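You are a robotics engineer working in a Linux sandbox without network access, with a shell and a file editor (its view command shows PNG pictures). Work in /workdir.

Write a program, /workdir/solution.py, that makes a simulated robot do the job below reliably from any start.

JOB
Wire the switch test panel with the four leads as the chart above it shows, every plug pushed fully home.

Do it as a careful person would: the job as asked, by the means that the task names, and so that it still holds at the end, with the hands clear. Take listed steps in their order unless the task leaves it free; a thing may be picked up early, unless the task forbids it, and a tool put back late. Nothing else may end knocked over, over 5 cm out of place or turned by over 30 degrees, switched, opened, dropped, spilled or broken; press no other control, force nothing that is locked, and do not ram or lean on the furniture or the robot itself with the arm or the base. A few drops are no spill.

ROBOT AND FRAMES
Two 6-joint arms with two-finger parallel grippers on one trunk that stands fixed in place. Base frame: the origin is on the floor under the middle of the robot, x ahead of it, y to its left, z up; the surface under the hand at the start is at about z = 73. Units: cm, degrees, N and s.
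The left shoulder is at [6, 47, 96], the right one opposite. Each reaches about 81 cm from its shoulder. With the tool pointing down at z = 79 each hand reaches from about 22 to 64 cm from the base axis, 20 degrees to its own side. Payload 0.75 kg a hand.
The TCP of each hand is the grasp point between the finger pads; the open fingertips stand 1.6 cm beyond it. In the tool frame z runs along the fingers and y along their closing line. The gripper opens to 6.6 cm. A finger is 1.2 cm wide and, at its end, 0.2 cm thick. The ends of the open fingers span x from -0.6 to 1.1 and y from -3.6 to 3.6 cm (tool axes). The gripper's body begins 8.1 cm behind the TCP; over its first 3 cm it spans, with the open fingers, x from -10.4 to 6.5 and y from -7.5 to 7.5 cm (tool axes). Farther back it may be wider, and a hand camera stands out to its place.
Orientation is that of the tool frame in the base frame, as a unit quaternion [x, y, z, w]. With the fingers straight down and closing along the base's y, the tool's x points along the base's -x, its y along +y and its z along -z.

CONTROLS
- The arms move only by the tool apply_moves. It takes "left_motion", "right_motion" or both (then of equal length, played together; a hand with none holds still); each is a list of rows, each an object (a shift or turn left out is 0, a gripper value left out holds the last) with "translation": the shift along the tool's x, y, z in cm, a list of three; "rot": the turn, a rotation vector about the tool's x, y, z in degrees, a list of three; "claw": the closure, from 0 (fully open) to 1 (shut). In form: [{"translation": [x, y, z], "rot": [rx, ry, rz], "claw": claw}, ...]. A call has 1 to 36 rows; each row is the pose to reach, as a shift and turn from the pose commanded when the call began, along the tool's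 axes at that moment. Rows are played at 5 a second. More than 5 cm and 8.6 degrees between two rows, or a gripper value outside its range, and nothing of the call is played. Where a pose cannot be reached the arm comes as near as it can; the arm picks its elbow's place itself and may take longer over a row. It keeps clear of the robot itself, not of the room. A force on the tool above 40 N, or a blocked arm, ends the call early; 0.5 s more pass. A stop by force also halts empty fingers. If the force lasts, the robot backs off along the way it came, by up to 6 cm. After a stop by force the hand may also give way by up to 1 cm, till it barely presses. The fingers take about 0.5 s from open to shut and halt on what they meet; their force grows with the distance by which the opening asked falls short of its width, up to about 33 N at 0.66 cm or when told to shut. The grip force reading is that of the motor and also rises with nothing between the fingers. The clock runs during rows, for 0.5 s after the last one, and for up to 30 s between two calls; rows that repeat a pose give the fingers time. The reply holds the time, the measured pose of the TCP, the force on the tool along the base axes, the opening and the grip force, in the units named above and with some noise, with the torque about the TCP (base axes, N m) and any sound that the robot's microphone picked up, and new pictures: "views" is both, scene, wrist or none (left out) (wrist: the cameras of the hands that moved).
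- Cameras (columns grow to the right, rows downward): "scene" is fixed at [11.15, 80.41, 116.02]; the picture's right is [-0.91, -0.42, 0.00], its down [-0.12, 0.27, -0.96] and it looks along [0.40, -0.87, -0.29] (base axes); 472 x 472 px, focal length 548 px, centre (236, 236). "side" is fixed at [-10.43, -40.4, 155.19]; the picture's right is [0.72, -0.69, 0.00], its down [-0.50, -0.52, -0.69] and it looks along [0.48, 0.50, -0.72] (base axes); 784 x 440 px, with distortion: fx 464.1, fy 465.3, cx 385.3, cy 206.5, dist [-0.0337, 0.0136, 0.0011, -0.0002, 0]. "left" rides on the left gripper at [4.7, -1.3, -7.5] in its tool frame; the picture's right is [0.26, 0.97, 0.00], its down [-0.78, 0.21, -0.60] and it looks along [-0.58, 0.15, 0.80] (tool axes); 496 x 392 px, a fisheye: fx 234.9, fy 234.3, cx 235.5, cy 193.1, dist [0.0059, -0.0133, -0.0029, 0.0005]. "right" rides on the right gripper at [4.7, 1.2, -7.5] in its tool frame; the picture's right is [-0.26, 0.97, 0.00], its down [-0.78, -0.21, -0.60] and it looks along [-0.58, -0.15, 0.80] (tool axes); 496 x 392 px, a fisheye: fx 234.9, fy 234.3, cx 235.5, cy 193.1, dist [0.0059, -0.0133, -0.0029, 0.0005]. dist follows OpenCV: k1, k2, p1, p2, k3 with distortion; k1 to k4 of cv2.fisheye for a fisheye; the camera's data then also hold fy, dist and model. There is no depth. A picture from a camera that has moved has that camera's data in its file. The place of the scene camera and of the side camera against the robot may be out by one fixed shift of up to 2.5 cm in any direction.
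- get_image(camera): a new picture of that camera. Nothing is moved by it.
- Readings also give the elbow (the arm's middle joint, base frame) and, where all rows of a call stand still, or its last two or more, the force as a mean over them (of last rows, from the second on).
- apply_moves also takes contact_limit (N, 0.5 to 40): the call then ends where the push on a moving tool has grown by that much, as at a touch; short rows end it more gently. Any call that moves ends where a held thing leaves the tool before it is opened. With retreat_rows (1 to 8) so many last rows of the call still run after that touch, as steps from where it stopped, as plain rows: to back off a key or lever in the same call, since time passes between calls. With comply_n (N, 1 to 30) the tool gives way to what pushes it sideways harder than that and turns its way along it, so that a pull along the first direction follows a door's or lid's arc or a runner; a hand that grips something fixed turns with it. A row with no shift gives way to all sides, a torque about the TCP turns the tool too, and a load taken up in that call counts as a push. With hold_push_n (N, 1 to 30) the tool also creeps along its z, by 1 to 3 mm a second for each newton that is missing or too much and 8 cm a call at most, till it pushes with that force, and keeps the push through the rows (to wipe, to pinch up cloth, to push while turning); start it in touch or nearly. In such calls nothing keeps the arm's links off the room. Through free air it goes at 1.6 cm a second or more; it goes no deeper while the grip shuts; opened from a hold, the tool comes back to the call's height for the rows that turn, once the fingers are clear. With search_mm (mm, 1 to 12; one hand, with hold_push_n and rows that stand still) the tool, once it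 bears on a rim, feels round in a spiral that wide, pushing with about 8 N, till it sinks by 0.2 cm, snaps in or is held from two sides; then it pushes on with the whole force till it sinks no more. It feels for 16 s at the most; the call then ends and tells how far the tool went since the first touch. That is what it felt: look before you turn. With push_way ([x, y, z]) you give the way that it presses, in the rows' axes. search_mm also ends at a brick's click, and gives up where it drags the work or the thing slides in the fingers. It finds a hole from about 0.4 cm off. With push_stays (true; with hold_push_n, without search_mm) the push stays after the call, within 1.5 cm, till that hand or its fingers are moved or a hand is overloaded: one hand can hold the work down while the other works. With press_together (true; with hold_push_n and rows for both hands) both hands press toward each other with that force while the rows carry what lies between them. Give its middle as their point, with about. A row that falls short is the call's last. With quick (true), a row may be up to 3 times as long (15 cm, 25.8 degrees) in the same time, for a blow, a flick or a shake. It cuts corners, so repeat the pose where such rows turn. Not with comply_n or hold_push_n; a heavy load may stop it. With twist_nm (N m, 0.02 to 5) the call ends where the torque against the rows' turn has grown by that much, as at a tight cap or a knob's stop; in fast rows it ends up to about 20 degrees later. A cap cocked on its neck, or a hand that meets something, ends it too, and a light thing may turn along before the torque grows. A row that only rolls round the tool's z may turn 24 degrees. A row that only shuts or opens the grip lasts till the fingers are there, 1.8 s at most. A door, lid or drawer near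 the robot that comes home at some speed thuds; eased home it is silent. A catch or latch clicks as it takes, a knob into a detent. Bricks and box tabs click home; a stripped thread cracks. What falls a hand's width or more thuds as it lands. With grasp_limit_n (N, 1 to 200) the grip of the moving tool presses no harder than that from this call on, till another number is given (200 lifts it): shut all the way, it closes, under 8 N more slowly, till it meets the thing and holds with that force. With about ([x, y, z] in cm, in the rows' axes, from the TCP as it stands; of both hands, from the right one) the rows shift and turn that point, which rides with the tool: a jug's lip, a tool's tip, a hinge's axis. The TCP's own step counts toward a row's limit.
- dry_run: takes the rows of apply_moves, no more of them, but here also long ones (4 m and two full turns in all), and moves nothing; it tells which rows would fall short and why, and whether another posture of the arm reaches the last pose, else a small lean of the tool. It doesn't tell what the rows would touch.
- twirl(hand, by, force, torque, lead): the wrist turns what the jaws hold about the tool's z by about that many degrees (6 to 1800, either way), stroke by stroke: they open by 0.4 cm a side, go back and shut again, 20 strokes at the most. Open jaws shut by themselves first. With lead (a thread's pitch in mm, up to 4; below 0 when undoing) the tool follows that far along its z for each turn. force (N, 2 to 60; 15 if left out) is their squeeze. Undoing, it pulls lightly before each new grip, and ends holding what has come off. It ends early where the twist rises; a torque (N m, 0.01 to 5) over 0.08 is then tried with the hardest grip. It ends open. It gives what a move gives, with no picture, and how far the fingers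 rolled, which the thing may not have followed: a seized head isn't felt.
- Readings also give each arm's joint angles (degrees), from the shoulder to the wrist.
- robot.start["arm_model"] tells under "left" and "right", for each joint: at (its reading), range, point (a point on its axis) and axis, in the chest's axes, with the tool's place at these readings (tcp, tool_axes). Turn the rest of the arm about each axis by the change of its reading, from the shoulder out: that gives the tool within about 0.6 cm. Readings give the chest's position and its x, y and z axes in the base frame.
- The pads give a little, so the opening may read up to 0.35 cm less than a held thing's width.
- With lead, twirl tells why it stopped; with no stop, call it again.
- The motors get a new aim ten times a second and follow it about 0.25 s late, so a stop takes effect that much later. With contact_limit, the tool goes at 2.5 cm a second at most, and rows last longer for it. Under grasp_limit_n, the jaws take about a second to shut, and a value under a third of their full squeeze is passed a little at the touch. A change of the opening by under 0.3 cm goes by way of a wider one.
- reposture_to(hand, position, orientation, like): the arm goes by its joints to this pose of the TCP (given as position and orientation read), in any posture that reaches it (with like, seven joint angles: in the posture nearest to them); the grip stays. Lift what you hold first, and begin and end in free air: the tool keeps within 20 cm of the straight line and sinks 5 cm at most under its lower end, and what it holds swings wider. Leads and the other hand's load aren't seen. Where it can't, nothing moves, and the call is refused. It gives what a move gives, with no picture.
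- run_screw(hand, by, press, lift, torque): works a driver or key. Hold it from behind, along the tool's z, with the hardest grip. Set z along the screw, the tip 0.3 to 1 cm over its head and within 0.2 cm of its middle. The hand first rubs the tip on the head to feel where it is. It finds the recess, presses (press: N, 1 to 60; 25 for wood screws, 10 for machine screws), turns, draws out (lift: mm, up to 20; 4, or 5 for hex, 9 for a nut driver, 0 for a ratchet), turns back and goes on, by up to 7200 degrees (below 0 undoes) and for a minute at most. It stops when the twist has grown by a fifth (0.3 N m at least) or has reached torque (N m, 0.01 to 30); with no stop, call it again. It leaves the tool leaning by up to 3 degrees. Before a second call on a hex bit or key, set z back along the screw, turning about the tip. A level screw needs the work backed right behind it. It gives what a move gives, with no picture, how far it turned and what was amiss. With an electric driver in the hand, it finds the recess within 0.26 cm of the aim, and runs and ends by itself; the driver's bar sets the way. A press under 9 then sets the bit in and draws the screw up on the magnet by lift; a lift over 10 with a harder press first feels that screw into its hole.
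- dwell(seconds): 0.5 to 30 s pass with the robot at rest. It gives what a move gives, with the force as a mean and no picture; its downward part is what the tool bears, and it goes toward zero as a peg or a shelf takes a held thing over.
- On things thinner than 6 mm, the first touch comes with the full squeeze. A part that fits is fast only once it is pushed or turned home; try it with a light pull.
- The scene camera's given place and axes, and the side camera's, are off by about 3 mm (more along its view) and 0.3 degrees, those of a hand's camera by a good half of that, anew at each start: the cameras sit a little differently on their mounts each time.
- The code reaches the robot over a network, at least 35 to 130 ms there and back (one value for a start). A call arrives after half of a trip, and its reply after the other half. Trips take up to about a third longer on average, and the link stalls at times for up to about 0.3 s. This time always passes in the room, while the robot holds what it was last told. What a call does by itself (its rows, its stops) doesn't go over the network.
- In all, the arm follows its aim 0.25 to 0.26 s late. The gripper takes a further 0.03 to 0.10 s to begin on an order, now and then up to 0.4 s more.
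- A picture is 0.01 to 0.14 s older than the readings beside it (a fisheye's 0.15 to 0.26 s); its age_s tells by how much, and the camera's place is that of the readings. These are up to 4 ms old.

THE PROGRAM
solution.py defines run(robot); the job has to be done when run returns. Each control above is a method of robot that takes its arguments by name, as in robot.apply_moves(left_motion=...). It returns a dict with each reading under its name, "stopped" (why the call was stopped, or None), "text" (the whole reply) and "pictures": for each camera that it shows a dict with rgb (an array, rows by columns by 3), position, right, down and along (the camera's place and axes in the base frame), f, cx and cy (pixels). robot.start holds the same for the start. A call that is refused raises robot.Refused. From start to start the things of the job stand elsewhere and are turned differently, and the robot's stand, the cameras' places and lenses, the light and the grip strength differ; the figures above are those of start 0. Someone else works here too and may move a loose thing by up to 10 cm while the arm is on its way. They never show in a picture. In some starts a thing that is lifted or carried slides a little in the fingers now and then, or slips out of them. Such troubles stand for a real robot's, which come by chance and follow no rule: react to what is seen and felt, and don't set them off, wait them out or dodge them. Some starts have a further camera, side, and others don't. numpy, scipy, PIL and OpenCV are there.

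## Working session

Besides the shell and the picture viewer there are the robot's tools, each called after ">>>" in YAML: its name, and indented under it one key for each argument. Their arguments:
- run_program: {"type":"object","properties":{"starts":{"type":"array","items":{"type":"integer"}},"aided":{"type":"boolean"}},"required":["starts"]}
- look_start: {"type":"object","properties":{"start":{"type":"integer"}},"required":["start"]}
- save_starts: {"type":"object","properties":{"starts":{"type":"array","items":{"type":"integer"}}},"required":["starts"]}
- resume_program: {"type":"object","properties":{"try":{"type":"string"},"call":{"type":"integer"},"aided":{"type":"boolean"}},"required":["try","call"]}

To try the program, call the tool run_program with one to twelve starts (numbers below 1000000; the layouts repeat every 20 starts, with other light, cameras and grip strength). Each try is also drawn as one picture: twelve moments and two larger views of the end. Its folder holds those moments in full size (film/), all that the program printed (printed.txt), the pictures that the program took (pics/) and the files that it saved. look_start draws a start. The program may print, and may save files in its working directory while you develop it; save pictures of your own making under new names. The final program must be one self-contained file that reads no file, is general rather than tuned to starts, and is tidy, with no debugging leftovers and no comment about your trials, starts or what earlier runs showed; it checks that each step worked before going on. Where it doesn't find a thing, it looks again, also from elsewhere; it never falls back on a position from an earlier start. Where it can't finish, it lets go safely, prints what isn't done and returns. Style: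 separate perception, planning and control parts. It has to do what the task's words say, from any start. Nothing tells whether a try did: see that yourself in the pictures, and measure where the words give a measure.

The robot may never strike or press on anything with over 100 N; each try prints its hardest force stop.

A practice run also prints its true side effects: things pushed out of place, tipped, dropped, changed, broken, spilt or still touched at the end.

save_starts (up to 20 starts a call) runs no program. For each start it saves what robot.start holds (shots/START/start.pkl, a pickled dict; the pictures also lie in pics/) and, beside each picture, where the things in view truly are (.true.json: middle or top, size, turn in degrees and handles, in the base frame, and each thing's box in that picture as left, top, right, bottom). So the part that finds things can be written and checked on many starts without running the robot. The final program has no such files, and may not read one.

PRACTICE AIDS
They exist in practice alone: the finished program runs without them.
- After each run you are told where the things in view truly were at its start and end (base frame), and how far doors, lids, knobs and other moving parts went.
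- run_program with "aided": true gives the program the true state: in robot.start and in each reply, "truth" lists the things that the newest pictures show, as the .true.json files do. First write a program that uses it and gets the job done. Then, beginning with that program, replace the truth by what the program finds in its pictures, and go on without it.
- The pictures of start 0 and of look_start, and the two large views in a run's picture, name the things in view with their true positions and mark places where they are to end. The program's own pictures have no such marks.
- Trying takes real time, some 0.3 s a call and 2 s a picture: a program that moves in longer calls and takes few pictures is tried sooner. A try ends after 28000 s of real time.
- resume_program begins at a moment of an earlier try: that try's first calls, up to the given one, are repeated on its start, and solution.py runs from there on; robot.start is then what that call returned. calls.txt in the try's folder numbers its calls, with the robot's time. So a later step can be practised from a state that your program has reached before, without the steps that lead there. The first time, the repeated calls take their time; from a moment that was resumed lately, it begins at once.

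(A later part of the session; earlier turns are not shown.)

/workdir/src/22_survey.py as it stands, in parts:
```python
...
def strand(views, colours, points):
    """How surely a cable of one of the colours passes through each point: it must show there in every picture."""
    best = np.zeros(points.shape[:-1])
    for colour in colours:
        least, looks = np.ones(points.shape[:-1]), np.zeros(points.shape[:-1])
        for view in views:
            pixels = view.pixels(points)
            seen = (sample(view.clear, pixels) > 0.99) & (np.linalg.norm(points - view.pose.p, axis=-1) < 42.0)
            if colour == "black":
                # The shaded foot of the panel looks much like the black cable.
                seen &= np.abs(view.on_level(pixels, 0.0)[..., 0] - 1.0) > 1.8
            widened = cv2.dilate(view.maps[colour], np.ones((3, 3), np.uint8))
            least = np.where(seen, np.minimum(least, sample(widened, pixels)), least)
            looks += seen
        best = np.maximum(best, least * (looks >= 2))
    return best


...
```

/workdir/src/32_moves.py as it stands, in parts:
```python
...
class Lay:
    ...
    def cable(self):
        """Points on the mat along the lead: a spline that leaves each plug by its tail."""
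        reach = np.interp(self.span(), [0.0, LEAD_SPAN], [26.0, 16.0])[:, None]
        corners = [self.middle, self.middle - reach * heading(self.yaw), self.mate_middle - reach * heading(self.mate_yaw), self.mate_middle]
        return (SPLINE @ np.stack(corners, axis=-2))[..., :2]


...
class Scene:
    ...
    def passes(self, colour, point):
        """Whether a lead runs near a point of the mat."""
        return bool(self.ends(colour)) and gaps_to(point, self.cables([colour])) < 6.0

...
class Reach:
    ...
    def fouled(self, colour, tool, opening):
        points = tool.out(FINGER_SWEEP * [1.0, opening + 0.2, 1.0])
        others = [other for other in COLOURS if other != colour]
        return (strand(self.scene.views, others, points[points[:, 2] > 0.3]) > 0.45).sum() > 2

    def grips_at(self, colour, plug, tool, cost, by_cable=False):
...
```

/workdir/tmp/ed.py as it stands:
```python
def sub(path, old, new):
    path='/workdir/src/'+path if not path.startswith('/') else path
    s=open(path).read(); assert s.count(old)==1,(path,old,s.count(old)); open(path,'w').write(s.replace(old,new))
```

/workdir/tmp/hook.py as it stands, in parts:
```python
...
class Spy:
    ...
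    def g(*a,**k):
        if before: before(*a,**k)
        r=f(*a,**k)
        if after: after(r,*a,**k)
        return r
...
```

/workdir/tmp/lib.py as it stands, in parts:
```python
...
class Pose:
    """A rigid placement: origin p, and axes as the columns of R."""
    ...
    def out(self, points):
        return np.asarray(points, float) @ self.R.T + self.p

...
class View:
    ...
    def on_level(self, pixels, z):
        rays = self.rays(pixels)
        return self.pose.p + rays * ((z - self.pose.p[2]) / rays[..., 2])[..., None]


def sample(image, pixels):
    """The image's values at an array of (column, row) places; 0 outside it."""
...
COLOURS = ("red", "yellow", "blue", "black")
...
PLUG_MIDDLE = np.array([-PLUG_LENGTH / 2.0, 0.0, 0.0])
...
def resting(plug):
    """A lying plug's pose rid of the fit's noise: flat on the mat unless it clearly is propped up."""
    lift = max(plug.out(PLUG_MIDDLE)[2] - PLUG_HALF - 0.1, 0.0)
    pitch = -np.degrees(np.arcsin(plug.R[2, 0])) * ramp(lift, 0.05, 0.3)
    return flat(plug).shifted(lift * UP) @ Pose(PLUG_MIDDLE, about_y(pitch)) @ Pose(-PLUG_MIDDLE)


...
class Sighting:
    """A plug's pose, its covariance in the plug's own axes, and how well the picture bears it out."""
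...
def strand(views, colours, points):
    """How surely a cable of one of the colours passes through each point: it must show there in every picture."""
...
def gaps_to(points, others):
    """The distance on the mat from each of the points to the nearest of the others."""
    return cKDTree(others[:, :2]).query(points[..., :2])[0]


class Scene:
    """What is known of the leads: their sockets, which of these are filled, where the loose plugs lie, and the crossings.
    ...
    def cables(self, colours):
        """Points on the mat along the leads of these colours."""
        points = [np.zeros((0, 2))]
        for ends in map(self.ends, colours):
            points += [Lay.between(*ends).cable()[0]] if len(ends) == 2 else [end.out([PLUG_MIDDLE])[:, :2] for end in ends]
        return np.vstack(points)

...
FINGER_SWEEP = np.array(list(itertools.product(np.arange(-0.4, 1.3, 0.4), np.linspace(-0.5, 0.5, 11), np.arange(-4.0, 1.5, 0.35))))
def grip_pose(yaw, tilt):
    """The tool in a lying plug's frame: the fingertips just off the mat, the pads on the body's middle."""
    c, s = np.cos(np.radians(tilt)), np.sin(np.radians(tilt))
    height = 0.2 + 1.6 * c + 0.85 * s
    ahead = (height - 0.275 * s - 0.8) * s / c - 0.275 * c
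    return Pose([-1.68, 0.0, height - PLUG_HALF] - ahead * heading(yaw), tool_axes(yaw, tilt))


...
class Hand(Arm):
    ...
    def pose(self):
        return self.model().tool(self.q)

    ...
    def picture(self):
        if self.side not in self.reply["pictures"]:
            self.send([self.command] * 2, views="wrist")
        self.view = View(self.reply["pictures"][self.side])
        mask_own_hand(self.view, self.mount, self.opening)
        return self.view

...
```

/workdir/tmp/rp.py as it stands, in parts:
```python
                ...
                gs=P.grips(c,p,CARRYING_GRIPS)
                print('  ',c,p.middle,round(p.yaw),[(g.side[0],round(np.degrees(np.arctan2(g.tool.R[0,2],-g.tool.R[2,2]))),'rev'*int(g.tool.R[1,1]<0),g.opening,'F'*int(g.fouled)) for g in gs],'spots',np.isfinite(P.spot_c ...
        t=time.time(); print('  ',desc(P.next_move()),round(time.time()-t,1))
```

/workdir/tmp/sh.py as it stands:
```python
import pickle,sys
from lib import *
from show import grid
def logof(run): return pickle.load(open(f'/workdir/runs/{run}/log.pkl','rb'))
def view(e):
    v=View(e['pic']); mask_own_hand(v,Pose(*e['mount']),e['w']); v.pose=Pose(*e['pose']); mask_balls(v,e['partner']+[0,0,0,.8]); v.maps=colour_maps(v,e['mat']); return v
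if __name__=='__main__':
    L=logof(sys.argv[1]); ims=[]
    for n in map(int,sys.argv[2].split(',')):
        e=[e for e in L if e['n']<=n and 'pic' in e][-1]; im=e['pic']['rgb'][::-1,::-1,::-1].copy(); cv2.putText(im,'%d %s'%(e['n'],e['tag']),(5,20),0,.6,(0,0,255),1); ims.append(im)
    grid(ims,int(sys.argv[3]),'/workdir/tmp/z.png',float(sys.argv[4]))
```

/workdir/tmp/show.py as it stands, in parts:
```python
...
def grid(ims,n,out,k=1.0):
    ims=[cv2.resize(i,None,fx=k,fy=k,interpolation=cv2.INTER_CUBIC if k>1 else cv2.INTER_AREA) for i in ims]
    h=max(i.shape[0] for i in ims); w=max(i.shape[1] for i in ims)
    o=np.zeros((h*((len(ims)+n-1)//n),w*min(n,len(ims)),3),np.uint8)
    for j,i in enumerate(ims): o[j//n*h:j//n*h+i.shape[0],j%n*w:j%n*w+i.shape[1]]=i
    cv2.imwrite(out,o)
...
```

View /workdir/tmp/z.png

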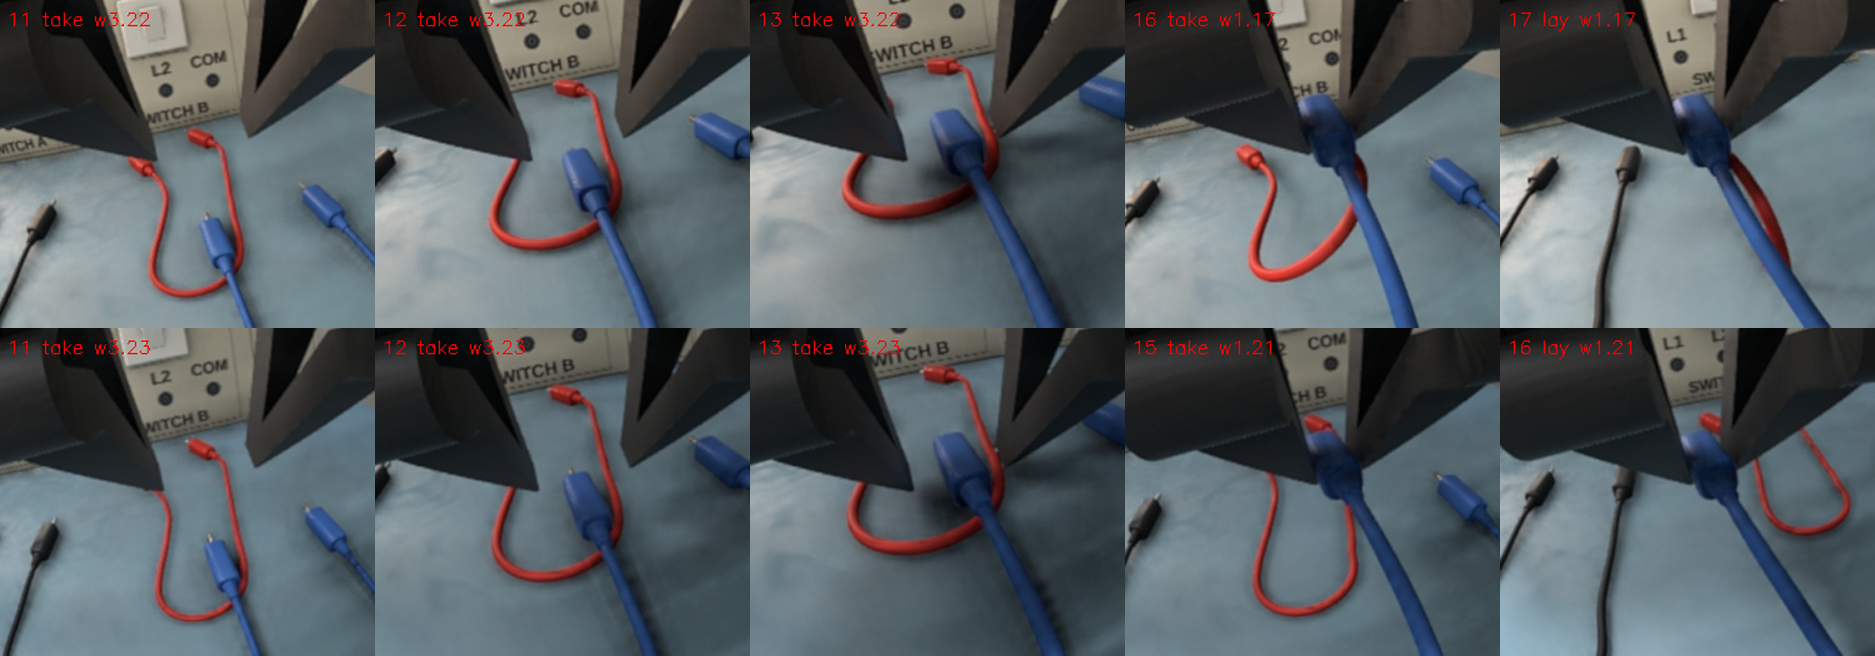

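```bash
cd /workdir/tmp; cat > foul.py <<'EOF'
from rp import *
import re,glob,lib
old=lib.strand
def strand2(views, colours, points):
    best = np.zeros(points.shape[:-1])
    for colour in colours:
        least, looks = np.ones(points.shape[:-1]), np.zeros(points.shape[:-1])
        for view in views:
            pixels = view.pixels(points)
            seen = (sample(view.clear, pixels) > 0.99) & (np.linalg.norm(points - view.pose.p, axis=-1) < 42.0)
            if colour == "black":
                seen &= np.abs(view.on_level(pixels, 0.0)[..., 0] - 1.0) > 1.8
            widened = sample(cv2.dilate(view.maps[colour], np.ones((3, 3), np.uint8)),pixels)
            hidden = sample(cv2.dilate(sum(view.maps[o] for o in COLOURS if o not in(colour,)), np.ones((3, 3), np.uint8)),pixels)>0.6
            seen &= ~hidden | (widened>0.6)
            least = np.where(seen, np.minimum(least, widened), least)
            looks += seen
        best = np.maximum(best, least * (looks >= 2))
    return best
for run in sorted(sum([glob.glob('/workdir/runs/%s*'%a) for a in sys.argv[1].split(',')],[])):
    name=run.split('/')[-1]; L=logof(name); txt=open(run+'/notes.txt').read()
    sc_n=[e['n'] for e in L if 'scene' in e]
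    for m in re.finditer(r'\[(\d+)\] MOVE t=\d+ (\w+) \[\s*(\S+)\s+(\S+)\s*\] (\S+) (\w+) tilt (\S+) (rev)? ?open (\S+)(.*)',txt):
        n=int(m[1]); col=m[2]; mid=np.array([float(m[3]),float(m[4])])
        if 'CABLE' in m[10]: continue
        e=[e for e in L[:n] if 'scene' in e][-1]; s=e['scene']
        loose={c:[Pose(p,R) for p,R,_,_ in ps] for c,ps in s['loose'].items()}
        plug=min(loose[col],key=lambda p:np.linalg.norm(p.out(PLUG_MIDDLE)[:2]-mid))
        sc=Scene(); sc.wiring=s['wiring']; sc.filled=s['filled']; sc.loose={c:[Sighting(p,None) for p in ps] for c,ps in loose.items()}
        others=[c for c in COLOURS if c!=col]
        if gaps_to(plug.out(PLUG_MIDDLE),sc.cables(others))>6: continue
        vs=[view(x) for x in [x for x in L[:e['n']] if 'pic' in x][-s['nviews']:]]
        tool=resting(plug)@grip_pose(180.0 if m[8] else 0.0,abs(float(m[7])))
        pts=tool.out(FINGER_SWEEP*[1,float(m[9])+.2,1]); pts=pts[pts[:,2]>0.3]
        a,b=[(f(vs,others,pts)>0.45).sum() for f in (old,strand2)]
        nxt=[e for e in L[n:] if 'scene' in e][:1]; moved=''
        if nxt:
            for c in others:
                new=[Pose(p,R).out(PLUG_MIDDLE) for p,R,_,_ in nxt[0]['scene']['loose'][c]]
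                d=[min(np.linalg.norm(p.out(PLUG_MIDDLE)-q) for q in new) for p in loose[c] if new]
                if d and max(d)>1.5: moved+=' %s %.0f'%(c,max(d))
        if a or b or moved: print(name,n,col,'tilt',m[7],'open',m[9],'F'*('FOULED' in m[10]),'old',a,'new',b,moved,flush=True)
EOF
(python3 foul.py 022,016 > f1.txt &  python3 foul.py 017,018 > f2.txt; wait); cat f1.txt f2.txt
```

```text
016_start48 531 red tilt 40 open 2.5  old 2 new 2 
016_start50 34 red tilt 40 open 3.2  old 1 new 8 
016_start50 49 red tilt 40 open 3.2  old 0 new 2  black 7
016_start50 94 red tilt 40 open 3.2  old 0 new 8  black 42
016_start61 127 red tilt 40 open 3.2  old 0 new 2  black 3
016_start61 195 red tilt 40 open 3.2  old 2 new 1 
022_start102 78 red tilt 18 open 2.5  old 0 new 0  yellow 2 black 7
022_start109 46 black tilt 40 open 3.2  old 0 new 0  yellow 2
022_start110 34 red tilt 40 open 3.2  old 1 new 7 
022_start113 10 red tilt 40 open 3.2  old 0 new 1 
022_start115 10 blue tilt 40 open 3.2  old 2 new 11  red 6
022_start129 45 black tilt 40 open 3.2  old 0 new 0  yellow 2
022_start135 10 blue tilt 33 open 3.2  old 0 new 7 
022_start135 62 black tilt 40 open 3.2  old 0 new 1 
017_start47 8 yellow tilt 33 open 1.9  old 2 new 37 
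017_start47 384 red tilt 40 open 3.2  old 2 new 2 
017_start49 65 black tilt 33 open 3.2  old 0 new 0  yellow 9
017_start49 139 black tilt -20 open 1.9  old 2 new 2  yellow 13
017_start49 155 black tilt 33 open 3.2  old 2 new 2 
017_start49 198 red tilt 40 open 3.2  old 2 new 2  yellow 4 blue 2
017_start49 214 red tilt 33 open 3.2  old 2 new 6  yellow 22
017_start49 336 yellow tilt 40 open 3.2  old 2 new 2 
017_start49 513 blue tilt -20 open 3.2  old 2 new 8 
017_start52 89 red tilt -20 open 3.2  old 1 new 1 
017_start53 39 red tilt 40 open 3.2  old 0 new 0  black 2
017_start53 148 black tilt 40 open 3.2  old 0 new 0  red 3
017_start53 313 red tilt 40 open 3.2 F old 7 new 9 
017_start63 276 red tilt 40 open 3.2  old 0 new 1 
017_start63 309 red tilt 40 open 3.2  old 0 new 2 
017_start63 493 blue tilt 46 open 1.9  old 2 new 2 
018_start45 204 red tilt 40 open 3.2 F old 18 new 15 
018_start45 241 yellow tilt 40 open 3.2  old 0 new 1 
018_start54 297 yellow tilt 40 open 2.5  old 2 new 4 
018_start55 335 red tilt 40 open 3.2 F old 26 new 30  blue 3
018_start55 512 blue tilt 18 open 3.2  old 0 new 7 
018_start57 296 yellow tilt 40 open 3.2  old 2 new 0 
018_start58 92 red tilt 33 open 3.2  old 1 new 0 
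018_start58 256 yellow tilt 40 open 3.2  old 1 new 7 
018_start58 328 yellow tilt 40 open 3.2 F old 21 new 15 
018_start59 232 yellow tilt 40 open 1.9  old 0 new 2 
018_start59 331 red tilt 40 open 3.2 F old 5 new 3 
018_start64 66 red tilt 40 open 3.2  old 0 new 2 
018_start64 189 yellow tilt 40 open 3.2  old 2 new 11 
018_start66 86 red tilt 40 open 3.2  old 0 new 1  black 21
018_start66 284 yellow tilt 40 open 3.2  old 0 new 2 
018_start66 292 yellow tilt 33 open 3.2  old 0 new 4 
018_start66 309 yellow tilt 40 open 3.2 F old 40 new 37 
018_start66 363 yellow tilt 40 open 2.5  old 1 new 1 
018_start67 509 red tilt 40 open 3.2  old 2 new 2 
018_start69 54 black tilt 33 open 3.2  old 0 new 0  red 2 yellow 9
018_start69 69 black tilt 40 open 3.2  old 0 new 0  red 3 yellow 4
018_start69 120 black tilt -20 open 1.9  old 1 new 6  yellow 16
018_start69 136 black tilt 40 open 3.2 F old 72 new 68 
018_start69 174 blue tilt 40 open 3.2  old 0 new 0  yellow 2 black 2
018_start69 238 red tilt 40 open 3.2 F old 9 new 9  yellow 4 blue 3
018_start69 253 red tilt 40 open 3.2  old 0 new 2 
018_start73 39 red tilt 40 open 3.2  old 1 new 1  black 3
018_start73 305 red tilt 40 open 3.2  old 1 new 1 
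018_start73 371 black tilt 0 open 3.2  old 0 new 9 
```

```bash
cd /workdir/tmp && python3 - <<'EOF'
from ed import sub
sub('22_survey.py','''    """How surely a cable of one of the colours passes through each point: it must show there in every picture."""
    best = np.zeros(points.shape[:-1])
    for colour in colours:
        least, looks = np.ones(points.shape[:-1]), np.zeros(points.shape[:-1])
        for view in views:
            pixels = view.pixels(points)
            seen = (sample(view.clear, pixels) > 0.99) & (np.linalg.norm(points - view.pose.p, axis=-1) < 42.0)
            if colour == "black":
                # The shaded foot of the panel looks much like the black cable.
                seen &= np.abs(view.on_level(pixels, 0.0)[..., 0] - 1.0) > 1.8
            widened = cv2.dilate(view.maps[colour], np.ones((3, 3), np.uint8))
            least = np.where(seen, np.minimum(least, sample(widened, pixels)), least)
            looks += seen
        best = np.maximum(best, least * (looks >= 2))
    return best
''','''    """How surely a cable of one of the colours passes through each point.

    It must show there in every picture in which no other lead may be hiding it.
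    """
    least, looks = dict.fromkeys(colours, 1.0), dict.fromkeys(colours, 0)
    for view in views:
        pixels = view.pixels(points)
        clear = (sample(view.clear, pixels) > 0.99) & (np.linalg.norm(points - view.pose.p, axis=-1) < 42.0)
        shown = {colour: sample(cv2.dilate(image, np.ones((3, 3), np.uint8)), pixels) for colour, image in view.maps.items()}
        for colour in colours:
            seen = clear & ((shown[colour] > 0.6) | (sum(shown.values()) - shown[colour] < 0.6))
            if colour == "black":
                # The shaded foot of the panel looks much like the black cable.
                seen &= np.abs(view.on_level(pixels, 0.0)[..., 0] - 1.0) > 1.8
            least[colour] = np.minimum(least[colour], np.where(seen, shown[colour], 1.0))
            looks[colour] = looks[colour] + seen
    return np.max([least[colour] * (looks[colour] >= 2) for colour in colours], axis=0)
''')
sub('32_moves.py','> 0.45).sum() > 2','> 0.45).sum() > 4')
EOF
cd .. && ./build.sh tmp/hook.py && cd tmp && python3 rp.py 022_start115:10 022_start135:10 022_start110:34 017_start47:8 018_start64:189 018_start58:256 2>&1 | cut -c1-260 | grep -v "spots" ; python3 rp.py 022_start115:10 | grep blue | cut -c1-400
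```

```text
022_start115:10 []
   blue [-20.25 -16.93   0.91] 0 [('r', 40, '', 3.2, ''), ('r', 40, '', 3.2, ''), ('r', 33, '', 3.2, ''), ('r', 33, '', 3.2, ''), ('r', 46, '', 3.2, ''), ('r', 46, '', 3.2, ''), ('r', 18, '', 3.2, ''), ('r', 18, '', 3.2, ''), ('r', 0, '', 3.2, ''), ('r', 0, 'r
   blue [-20.11 -10.11   0.71] -1 [('l', 40, '', 3.2, 'F'), ('l', 40, '', 3.2, 'F'), ('r', 40, '', 3.2, 'F'), ('r', 40, '', 3.2, 'F'), ('l', 33, '', 3.2, 'F'), ('l', 33, '', 3.2, 'F'), ('r', 33, '', 3.2, 'F'), ('r', 33, '', 3.2, 'F'), ('r', 46, '', 3.2, 'F'), 
   black [-14.72   1.93   0.55] -8 [('l', 40, '', 3.2, ''), ('l', 40, '', 3.2, ''), ('r', 40, '', 3.2, ''), ('r', 40, '', 3.2, ''), ('l', 33, '', 3.2, ''), ('l', 33, '', 3.2, ''), ('r', 33, '', 3.2, ''), ('r', 33, '', 3.2, ''), ('l', 46, '', 3.2, ''), ('l', 46
   black [-13.85   8.7    0.56] -8 [('l', 40, '', 3.2, ''), ('l', 40, '', 3.2, ''), ('l', 33, '', 3.2, ''), ('l', 33, '', 3.2, ''), ('l', 46, '', 3.2, ''), ('l', 46, '', 3.2, ''), ('l', 18, '', 3.2, ''), ('l', 18, '', 3.2, ''), ('l', 0, 'rev', 3.2, ''), ('l', 
   blue [-20.11 -10.11] -1 right tilt 5  open 3.2  CABLE UNCOVER cost 7.3 -> (array([-22.,  -2.]), 0) 5.5
022_start135:10 []
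   blue [-20.15 -10.07   0.73] 0 [('l', 40, '', 3.2, 'F'), ('l', 40, '', 3.2, 'F'), ('r', 40, '', 3.2, 'F'), ('r', 40, '', 3.2, 'F'), ('l', 33, '', 3.2, 'F'), ('l', 33, '', 3.2, 'F'), ('r', 33, '', 3.2, 'F'), ('r', 33, '', 3.2, 'F'), ('r', 46, '', 3.2, 'F'), (
   blue [-20.22 -16.9    0.79] 0 [('r', 40, '', 3.2, ''), ('r', 40, '', 3.2, ''), ('r', 33, '', 3.2, ''), ('r', 33, '', 3.2, ''), ('r', 46, '', 3.2, ''), ('r', 46, '', 3.2, ''), ('r', 18, '', 3.2, ''), ('r', 18, '', 3.2, ''), ('r', 0, '', 3.2, ''), ('r', 0, 'r
   black [-14.75   1.95   0.59] -8 [('l', 40, '', 3.2, ''), ('l', 40, '', 3.2, ''), ('r', 40, '', 3.2, ''), ('r', 40, '', 3.2, ''), ('l', 33, '', 3.2, ''), ('l', 33, '', 3.2, ''), ('r', 33, '', 3.2, ''), ('r', 33, '', 3.2, ''), ('l', 46, '', 3.2, ''), ('l', 46
   black [-13.85   8.74   0.59] -7 [('l', 40, '', 3.2, ''), ('l', 40, '', 3.2, ''), ('l', 33, '', 3.2, ''), ('l', 33, '', 3.2, ''), ('l', 46, '', 3.2, ''), ('l', 46, '', 3.2, ''), ('l', 18, '', 3.2, ''), ('l', 18, '', 3.2, ''), ('l', 0, 'rev', 3.2, ''), ('l', 
   blue [-20.15 -10.07] 0 right tilt 5  open 3.2  CABLE UNCOVER cost 7.4 -> (array([-22.,  -2.]), 0) 5.6
022_start110:34 []
   red [-14.88   0.19   0.7 ] -1 [('l', 40, '', 2.5, ''), ('l', 40, '', 2.5, ''), ('l', 33, '', 2.5, ''), ('l', 33, '', 2.5, ''), ('l', 46, '', 2.5, ''), ('l', 46, '', 2.5, ''), ('l', 18, '', 1.9, ''), ('l', 18, '', 1.9, ''), ('l', 0, '', 1.9, ''), ('l', 0, 'r
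   red [-15.04  -6.68   0.65] -1 [('l', 40, '', 3.2, ''), ('l', 40, '', 3.2, ''), ('r', 40, '', 3.2, ''), ('r', 40, '', 3.2, ''), ('l', 33, '', 3.2, ''), ('l', 33, '', 3.2, ''), ('r', 33, '', 3.2, ''), ('r', 33, '', 3.2, ''), ('l', 46, '', 2.5, ''), ('l', 46, 
   blue [ -8.42 -16.9    0.67] -12 [('l', 40, '', 3.2, ''), ('l', 40, '', 3.2, ''), ('r', 40, '', 3.2, ''), ('r', 40, '', 3.2, ''), ('l', 33, '', 3.2, ''), ('l', 33, '', 3.2, ''), ('r', 33, '', 3.2, ''), ('r', 33, '', 3.2, ''), ('l', 46, '', 3.2, ''), ('l', 46
   black [-10.85   7.77   0.52] 34 [('l', 40, '', 3.2, ''), ('l', 40, '', 3.2, ''), ('l', 33, '', 3.2, ''), ('l', 33, '', 3.2, ''), ('l', 46, '', 3.2, ''), ('l', 46, '', 3.2, ''), ('l', 18, '', 3.2, ''), ('l', 18, '', 3.2, ''), ('l', 0, 'rev', 3.2, ''), ('l', 
   red [-14.88   0.19] -1 left tilt 40  open 2.5    cost 6.4 -> (array([-19.,  20.]), 40) 4.7
017_start47:8 []
   red [-13.21  -6.22   0.69] -10 [('l', 40, '', 3.2, ''), ('l', 40, '', 3.2, ''), ('r', 40, '', 3.2, ''), ('r', 40, '', 3.2, ''), ('l', 33, '', 3.2, ''), ('l', 33, '', 3.2, ''), ('r', 33, '', 3.2, ''), ('r', 33, '', 3.2, ''), ('l', 46, '', 3.2, ''), ('l', 46,
   red [-14.37 -12.97   0.68] -10 [('r', 40, '', 3.2, ''), ('r', 40, '', 3.2, ''), ('r', 33, '', 3.2, 'F'), ('r', 33, '', 3.2, 'F'), ('r', 46, '', 3.2, 'F'), ('r', 46, '', 3.2, 'F'), ('r', 18, '', 3.2, 'F'), ('r', 18, '', 3.2, 'F'), ('r', 0, '', 3.2, 'F'), ('r
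   yellow [-16.8   16.32   0.78] 24 [('l', 40, '', 3.2, 'F'), ('l', 40, '', 3.2, 'F'), ('l', 33, '', 3.2, 'F'), ('l', 33, '', 3.2, 'F'), ('l', 46, '', 3.2, 'F'), ('l', 46, '', 3.2, 'F'), ('l', 18, '', 3.2, 'F'), ('l', 18, '', 3.2, 'F'), ('l', 0, '', 3.2, 'F'),
   yellow [-19.71  22.54   0.74] 25 [('l', 40, '', 3.2, 'F'), ('l', 40, '', 3.2, 'F'), ('l', 33, '', 3.2, 'F'), ('l', 33, '', 3.2, 'F'), ('l', 46, '', 3.2, 'F'), ('l', 46, '', 3.2, 'F'), ('l', 18, '', 3.2, 'F'), ('l', 18, '', 3.2, 'F'), ('l', 0, '', 3.2, 'F'),
   blue [-10.18 -20.66   0.71] 13 [('r', 40, '', 3.2, ''), ('r', 40, '', 3.2, ''), ('r', 33, '', 3.2, ''), ('r', 33, '', 3.2, ''), ('r', 46, '', 3.2, ''), ('r', 46, '', 3.2, ''), ('r', 18, '', 3.2, ''), ('r', 18, '', 3.2, ''), ('r', 0, 'rev', 3.2, ''), ('r', -
   red [-13.21  -6.22] -10 right tilt 40  open 3.2    cost 2.9 -> (array([-20.5,   4. ]), 20) 2.7
018_start64:189 [0, 1]
   yellow [-16.26  13.97   0.68] -62 [('l', 40, '', 3.2, 'F'), ('l', 40, '', 3.2, 'F'), ('l', 33, '', 3.2, ''), ('l', 33, '', 3.2, ''), ('l', 46, '', 3.2, 'F'), ('l', 46, '', 3.2, 'F'), ('l', 18, '', 3.2, ''), ('l', 18, '', 3.2, ''), ('l', 0, '', 3.2, ''), ('l
   blue [-12.15 -21.21   0.7 ] 8 [('r', 40, '', 3.2, ''), ('r', 40, '', 3.2, ''), ('r', 33, '', 3.2, ''), ('r', 33, '', 3.2, ''), ('r', 46, '', 3.2, ''), ('r', 46, '', 3.2, ''), ('r', 18, '', 3.2, ''), ('r', 18, '', 3.2, ''), ('r', 0, 'rev', 3.2, ''), ('r', -2
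   blue [-13.01 -14.45   0.72] 7 [('r', 40, '', 3.2, ''), ('r', 40, '', 3.2, ''), ('r', 33, '', 3.2, ''), ('r', 33, '', 3.2, ''), ('r', 46, '', 3.2, ''), ('r', 46, '', 3.2, ''), ('r', 18, '', 3.2, ''), ('r', 18, '', 3.2, ''), ('r', 0, 'rev', 3.2, ''), ('r', -2
   black [-20.82 -10.04   0.56] -23 [('l', 40, '', 3.2, ''), ('l', 40, '', 3.2, ''), ('r', 40, '', 3.2, ''), ('r', 40, '', 3.2, ''), ('l', 33, '', 3.2, ''), ('l', 33, '', 3.2, ''), ('r', 33, '', 3.2, ''), ('r', 33, '', 3.2, ''), ('l', 46, '', 3.2, ''), ('l', 4
   black [-20.79   0.5    0.71] -1 [('l', 40, '', 3.2, ''), ('l', 40, '', 3.2, ''), ('r', 40, '', 3.2, ''), ('r', 40, '', 3.2, ''), ('l', 33, '', 3.2, ''), ('l', 33, '', 3.2, ''), ('r', 33, '', 3.2, ''), ('r', 33, '', 3.2, ''), ('l', 46, '', 3.2, ''), ('l', 46
   yellow [-8.57 30.13] -9 left tilt 40  open 3.2    cost 4.4 -> (array([-23.5,  18. ]), 20) 2.8
018_start58:256 [0, 1, 3, 5]
   yellow [-14.77  30.38   0.64] 26 [('l', 40, '', 3.2, ''), ('l', 33, '', 3.2, ''), ('l', 33, '', 3.2, ''), ('l', 46, '', 3.2, ''), ('l', 18, '', 3.2, ''), ('l', 18, '', 3.2, ''), ('l', 0, '', 3.2, ''), ('l', 0, 'rev', 3.2, ''), ('l', -20, 'rev', 3.2, ''), ('
   black [-18.98 -10.06   0.5 ] 21 [('l', 40, '', 3.2, ''), ('l', 40, '', 3.2, ''), ('r', 40, '', 3.2, ''), ('r', 40, '', 3.2, ''), ('l', 33, '', 3.2, ''), ('l', 33, '', 3.2, ''), ('r', 33, '', 3.2, ''), ('r', 33, '', 3.2, ''), ('l', 18, '', 3.2, ''), ('l', 18
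   black [-14.49 -16.53   0.6 ] 13 [('r', 40, '', 3.2, ''), ('r', 40, '', 3.2, ''), ('l', 33, '', 3.2, ''), ('l', 33, '', 3.2, ''), ('r', 33, '', 3.2, ''), ('r', 33, '', 3.2, ''), ('r', 46, '', 3.2, ''), ('r', 46, '', 3.2, ''), ('l', 18, '', 3.2, ''), ('l', 18
   yellow [-14.77  30.38] 26 left tilt 40  open 3.2    cost 6.6 -> (array([-16.,  28.]), 0) 4.1
   blue [-20.25 -16.93   0.91] 0 [('r', 40, '', 3.2, ''), ('r', 40, '', 3.2, ''), ('r', 33, '', 3.2, ''), ('r', 33, '', 3.2, ''), ('r', 46, '', 3.2, ''), ('r', 46, '', 3.2, ''), ('r', 18, '', 3.2, ''), ('r', 18, '', 3.2, ''), ('r', 0, '', 3.2, ''), ('r', 0, 'rev', 3.2, ''), ('r', -20, 'rev', 3.2, ''), ('r', -20, 'rev', 3.2, ''), ('r', -40, 'rev', 3.2, ''), ('r', -40, 'rev', 3.2, '')] spots 4637
   blue [-20.11 -10.11   0.71] -1 [('l', 40, '', 3.2, 'F'), ('l', 40, '', 3.2, 'F'), ('r', 40, '', 3.2, 'F'), ('r', 40, '', 3.2, 'F'), ('l', 33, '', 3.2, 'F'), ('l', 33, '', 3.2, 'F'), ('r', 33, '', 3.2, 'F'), ('r', 33, '', 3.2, 'F'), ('r', 46, '', 3.2, 'F'), ('r', 46, '', 3.2, 'F'), ('r', 18, '', 3.2, 'F'), ('r', 18, '', 3.2, 'F'), ('r', 0, '', 3.2, 'F'), ('r', 0, 'rev', 3.2, 'F'), ('r', -20, 're
   blue [-20.11 -10.11] -1 right tilt 5  open 3.2  CABLE UNCOVER cost 7.3 -> (array([-22.,  -2.]), 0) 5.5
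```

```bash
cd /workdir/tmp && python3 - <<'EOF'
from ed import sub
sub('32_moves.py','''        others = [other for other in COLOURS if other != colour]
        return (strand(self.scene.views, others, points[points[:, 2] > 0.3]) > 0.45).sum() > 4
''','''        others = [other for other in COLOURS if other != colour and self.scene.passes(other, tool.p)]
        return bool(others) and (strand(self.scene.views, others, points[points[:, 2] > 0.3]) > 0.45).sum() > 4
''')
s=open('rp.py').read()
s=s.replace("[(g.side[0],round(np.degrees(np.arctan2(g.tool.R[0,2],-g.tool.R[2,2]))),'rev'*int(g.tool.R[1,1]<0),g.opening,'F'*int(g.fouled)) for g in gs]","' '.join(dict.fromkeys('%s%d%s%s'%(g.side[0],round(np.degrees(np.arctan2(g.tool.R[0,2],-g.tool.R[2,2]))),'/%.1f'%g.opening if g.opening<3 else '','F'*int(g.fouled)) for g in gs))")
open('rp.py','w').write(s)
EOF
cd .. && ./build.sh tmp/hook.py && cd tmp && python3 rp.py 017_start47:8 018_start64:189 018_start58:256 018_start66:292 2>&1 | cut -c1-200; cat > z1.py <<'EOF'
from firsts2 import *
ims=[]
for a in sys.argv[1:]:
    run,n=a.split(':'); L=logof(run); ims.append(picture(L,[e for e in L[:int(n)] if 'scene' in e][-1],1.55,a))
grid(ims,3,'z.png',1.0)
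EOF
python3 z1.py 017_start47:8 018_start64:189 018_start58:256 018_start66:292 018_start55:512 018_start73:371
```

```text
017_start47:8 []
   red [-13.21  -6.22   0.69] -10 l40 r40 l33 r33 l46 r46 l18 r18 r0 spots 5088
   red [-14.37 -12.97   0.68] -10 r40 r33 r46 r18 r0 r-20 spots 5106
   yellow [-16.8   16.32   0.78] 24 l40F l33F l46F l18F l0F l-20F l-40F spots 5117
   yellow [-19.71  22.54   0.74] 25 l40 l33 l46 l18 l0 l-20 l-40 spots 5123
   blue [-10.18 -20.66   0.71] 13 r40 r33 r46 r18 r0 r-20 spots 4986
   blue [ -8.78 -27.32   0.72] 13 r40 r33 r46 spots 4927
   black [-6.73 22.03  0.55] 38 l40 l33 l46 l0 spots 4891
   black [-2.35 16.74  0.6 ] 36  spots 4762
   red [-13.21  -6.22] -10 right tilt 40  open 3.2    cost 2.9 -> (array([-20.5,   4. ]), 20) 2.9
018_start64:189 [0, 1]
   yellow [-16.26  13.97   0.68] -62 l40F l33 l46F l18 l0 l-20 spots 5089
   yellow [-8.57 30.13  0.67] -9 l40 l33 l46 l18 l0 spots 4877
   blue [-12.15 -21.21   0.7 ] 8 r40 r33 r46 r18 r0 r-20 spots 4979
   blue [-13.01 -14.45   0.72] 7 r40 r33 r46 r18 r0 r-20 spots 4928
   black [-20.82 -10.04   0.56] -23 l40 r40 l33 r33 l46 r46 l18 r18 r0 r-20 r-40 spots 5034
   black [-20.79   0.5    0.71] -1 l40 r40 l33 r33 l46 r46 l18 r18 l0 r0 l-20 spots 5094
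   yellow [-8.57 30.13] -9 left tilt 40  open 3.2    cost 4.4 -> (array([-23.5,  18. ]), 20) 3.4
018_start58:256 [0, 1, 3, 5]
   yellow [-14.77  30.38   0.64] 26 l40 l33 l46 l18 l0 l-20 l-40 spots 5491
   yellow [-17.34  14.04   0.68] -24 l40 l33 l46 l18 l0 spots 5495
   black [-18.98 -10.06   0.5 ] 21 l40 r40 l33 r33 l18 r18 l0 r0 l-20 l-40 spots 5460
   black [-14.49 -16.53   0.6 ] 13 r40 l33 r33 r46 l18 r18 r0 r-20 spots 5459
   yellow [-17.34  14.04] -24 left tilt 40  open 3.2    cost 4.1 -> (array([-17.5,   4. ]), -40) 3.8
018_start66:292 [0, 1, 3, 5]
   yellow [-14.89  26.94   0.67] 14 l40 l33 l46 l18 l0 l-20 spots 5515
   yellow [-17.54  13.85   0.72] -15 l40 l33 l46 l18 l0 l-20 spots 5522
   black [-19.1   -5.75   0.59] -20 l40 r40 l33 r33 l18 r18 l0 r0 r-20 r-40 spots 5473
   black [-17.87 -13.26   0.64] -18 l40 r40 l33 r33 r18 r0 r-20 r-40 spots 5465
   yellow [-17.54  13.85] -15 left tilt 40  open 3.2    cost 3.6 -> (array([-19.,   2.]), -40) 8.3
```

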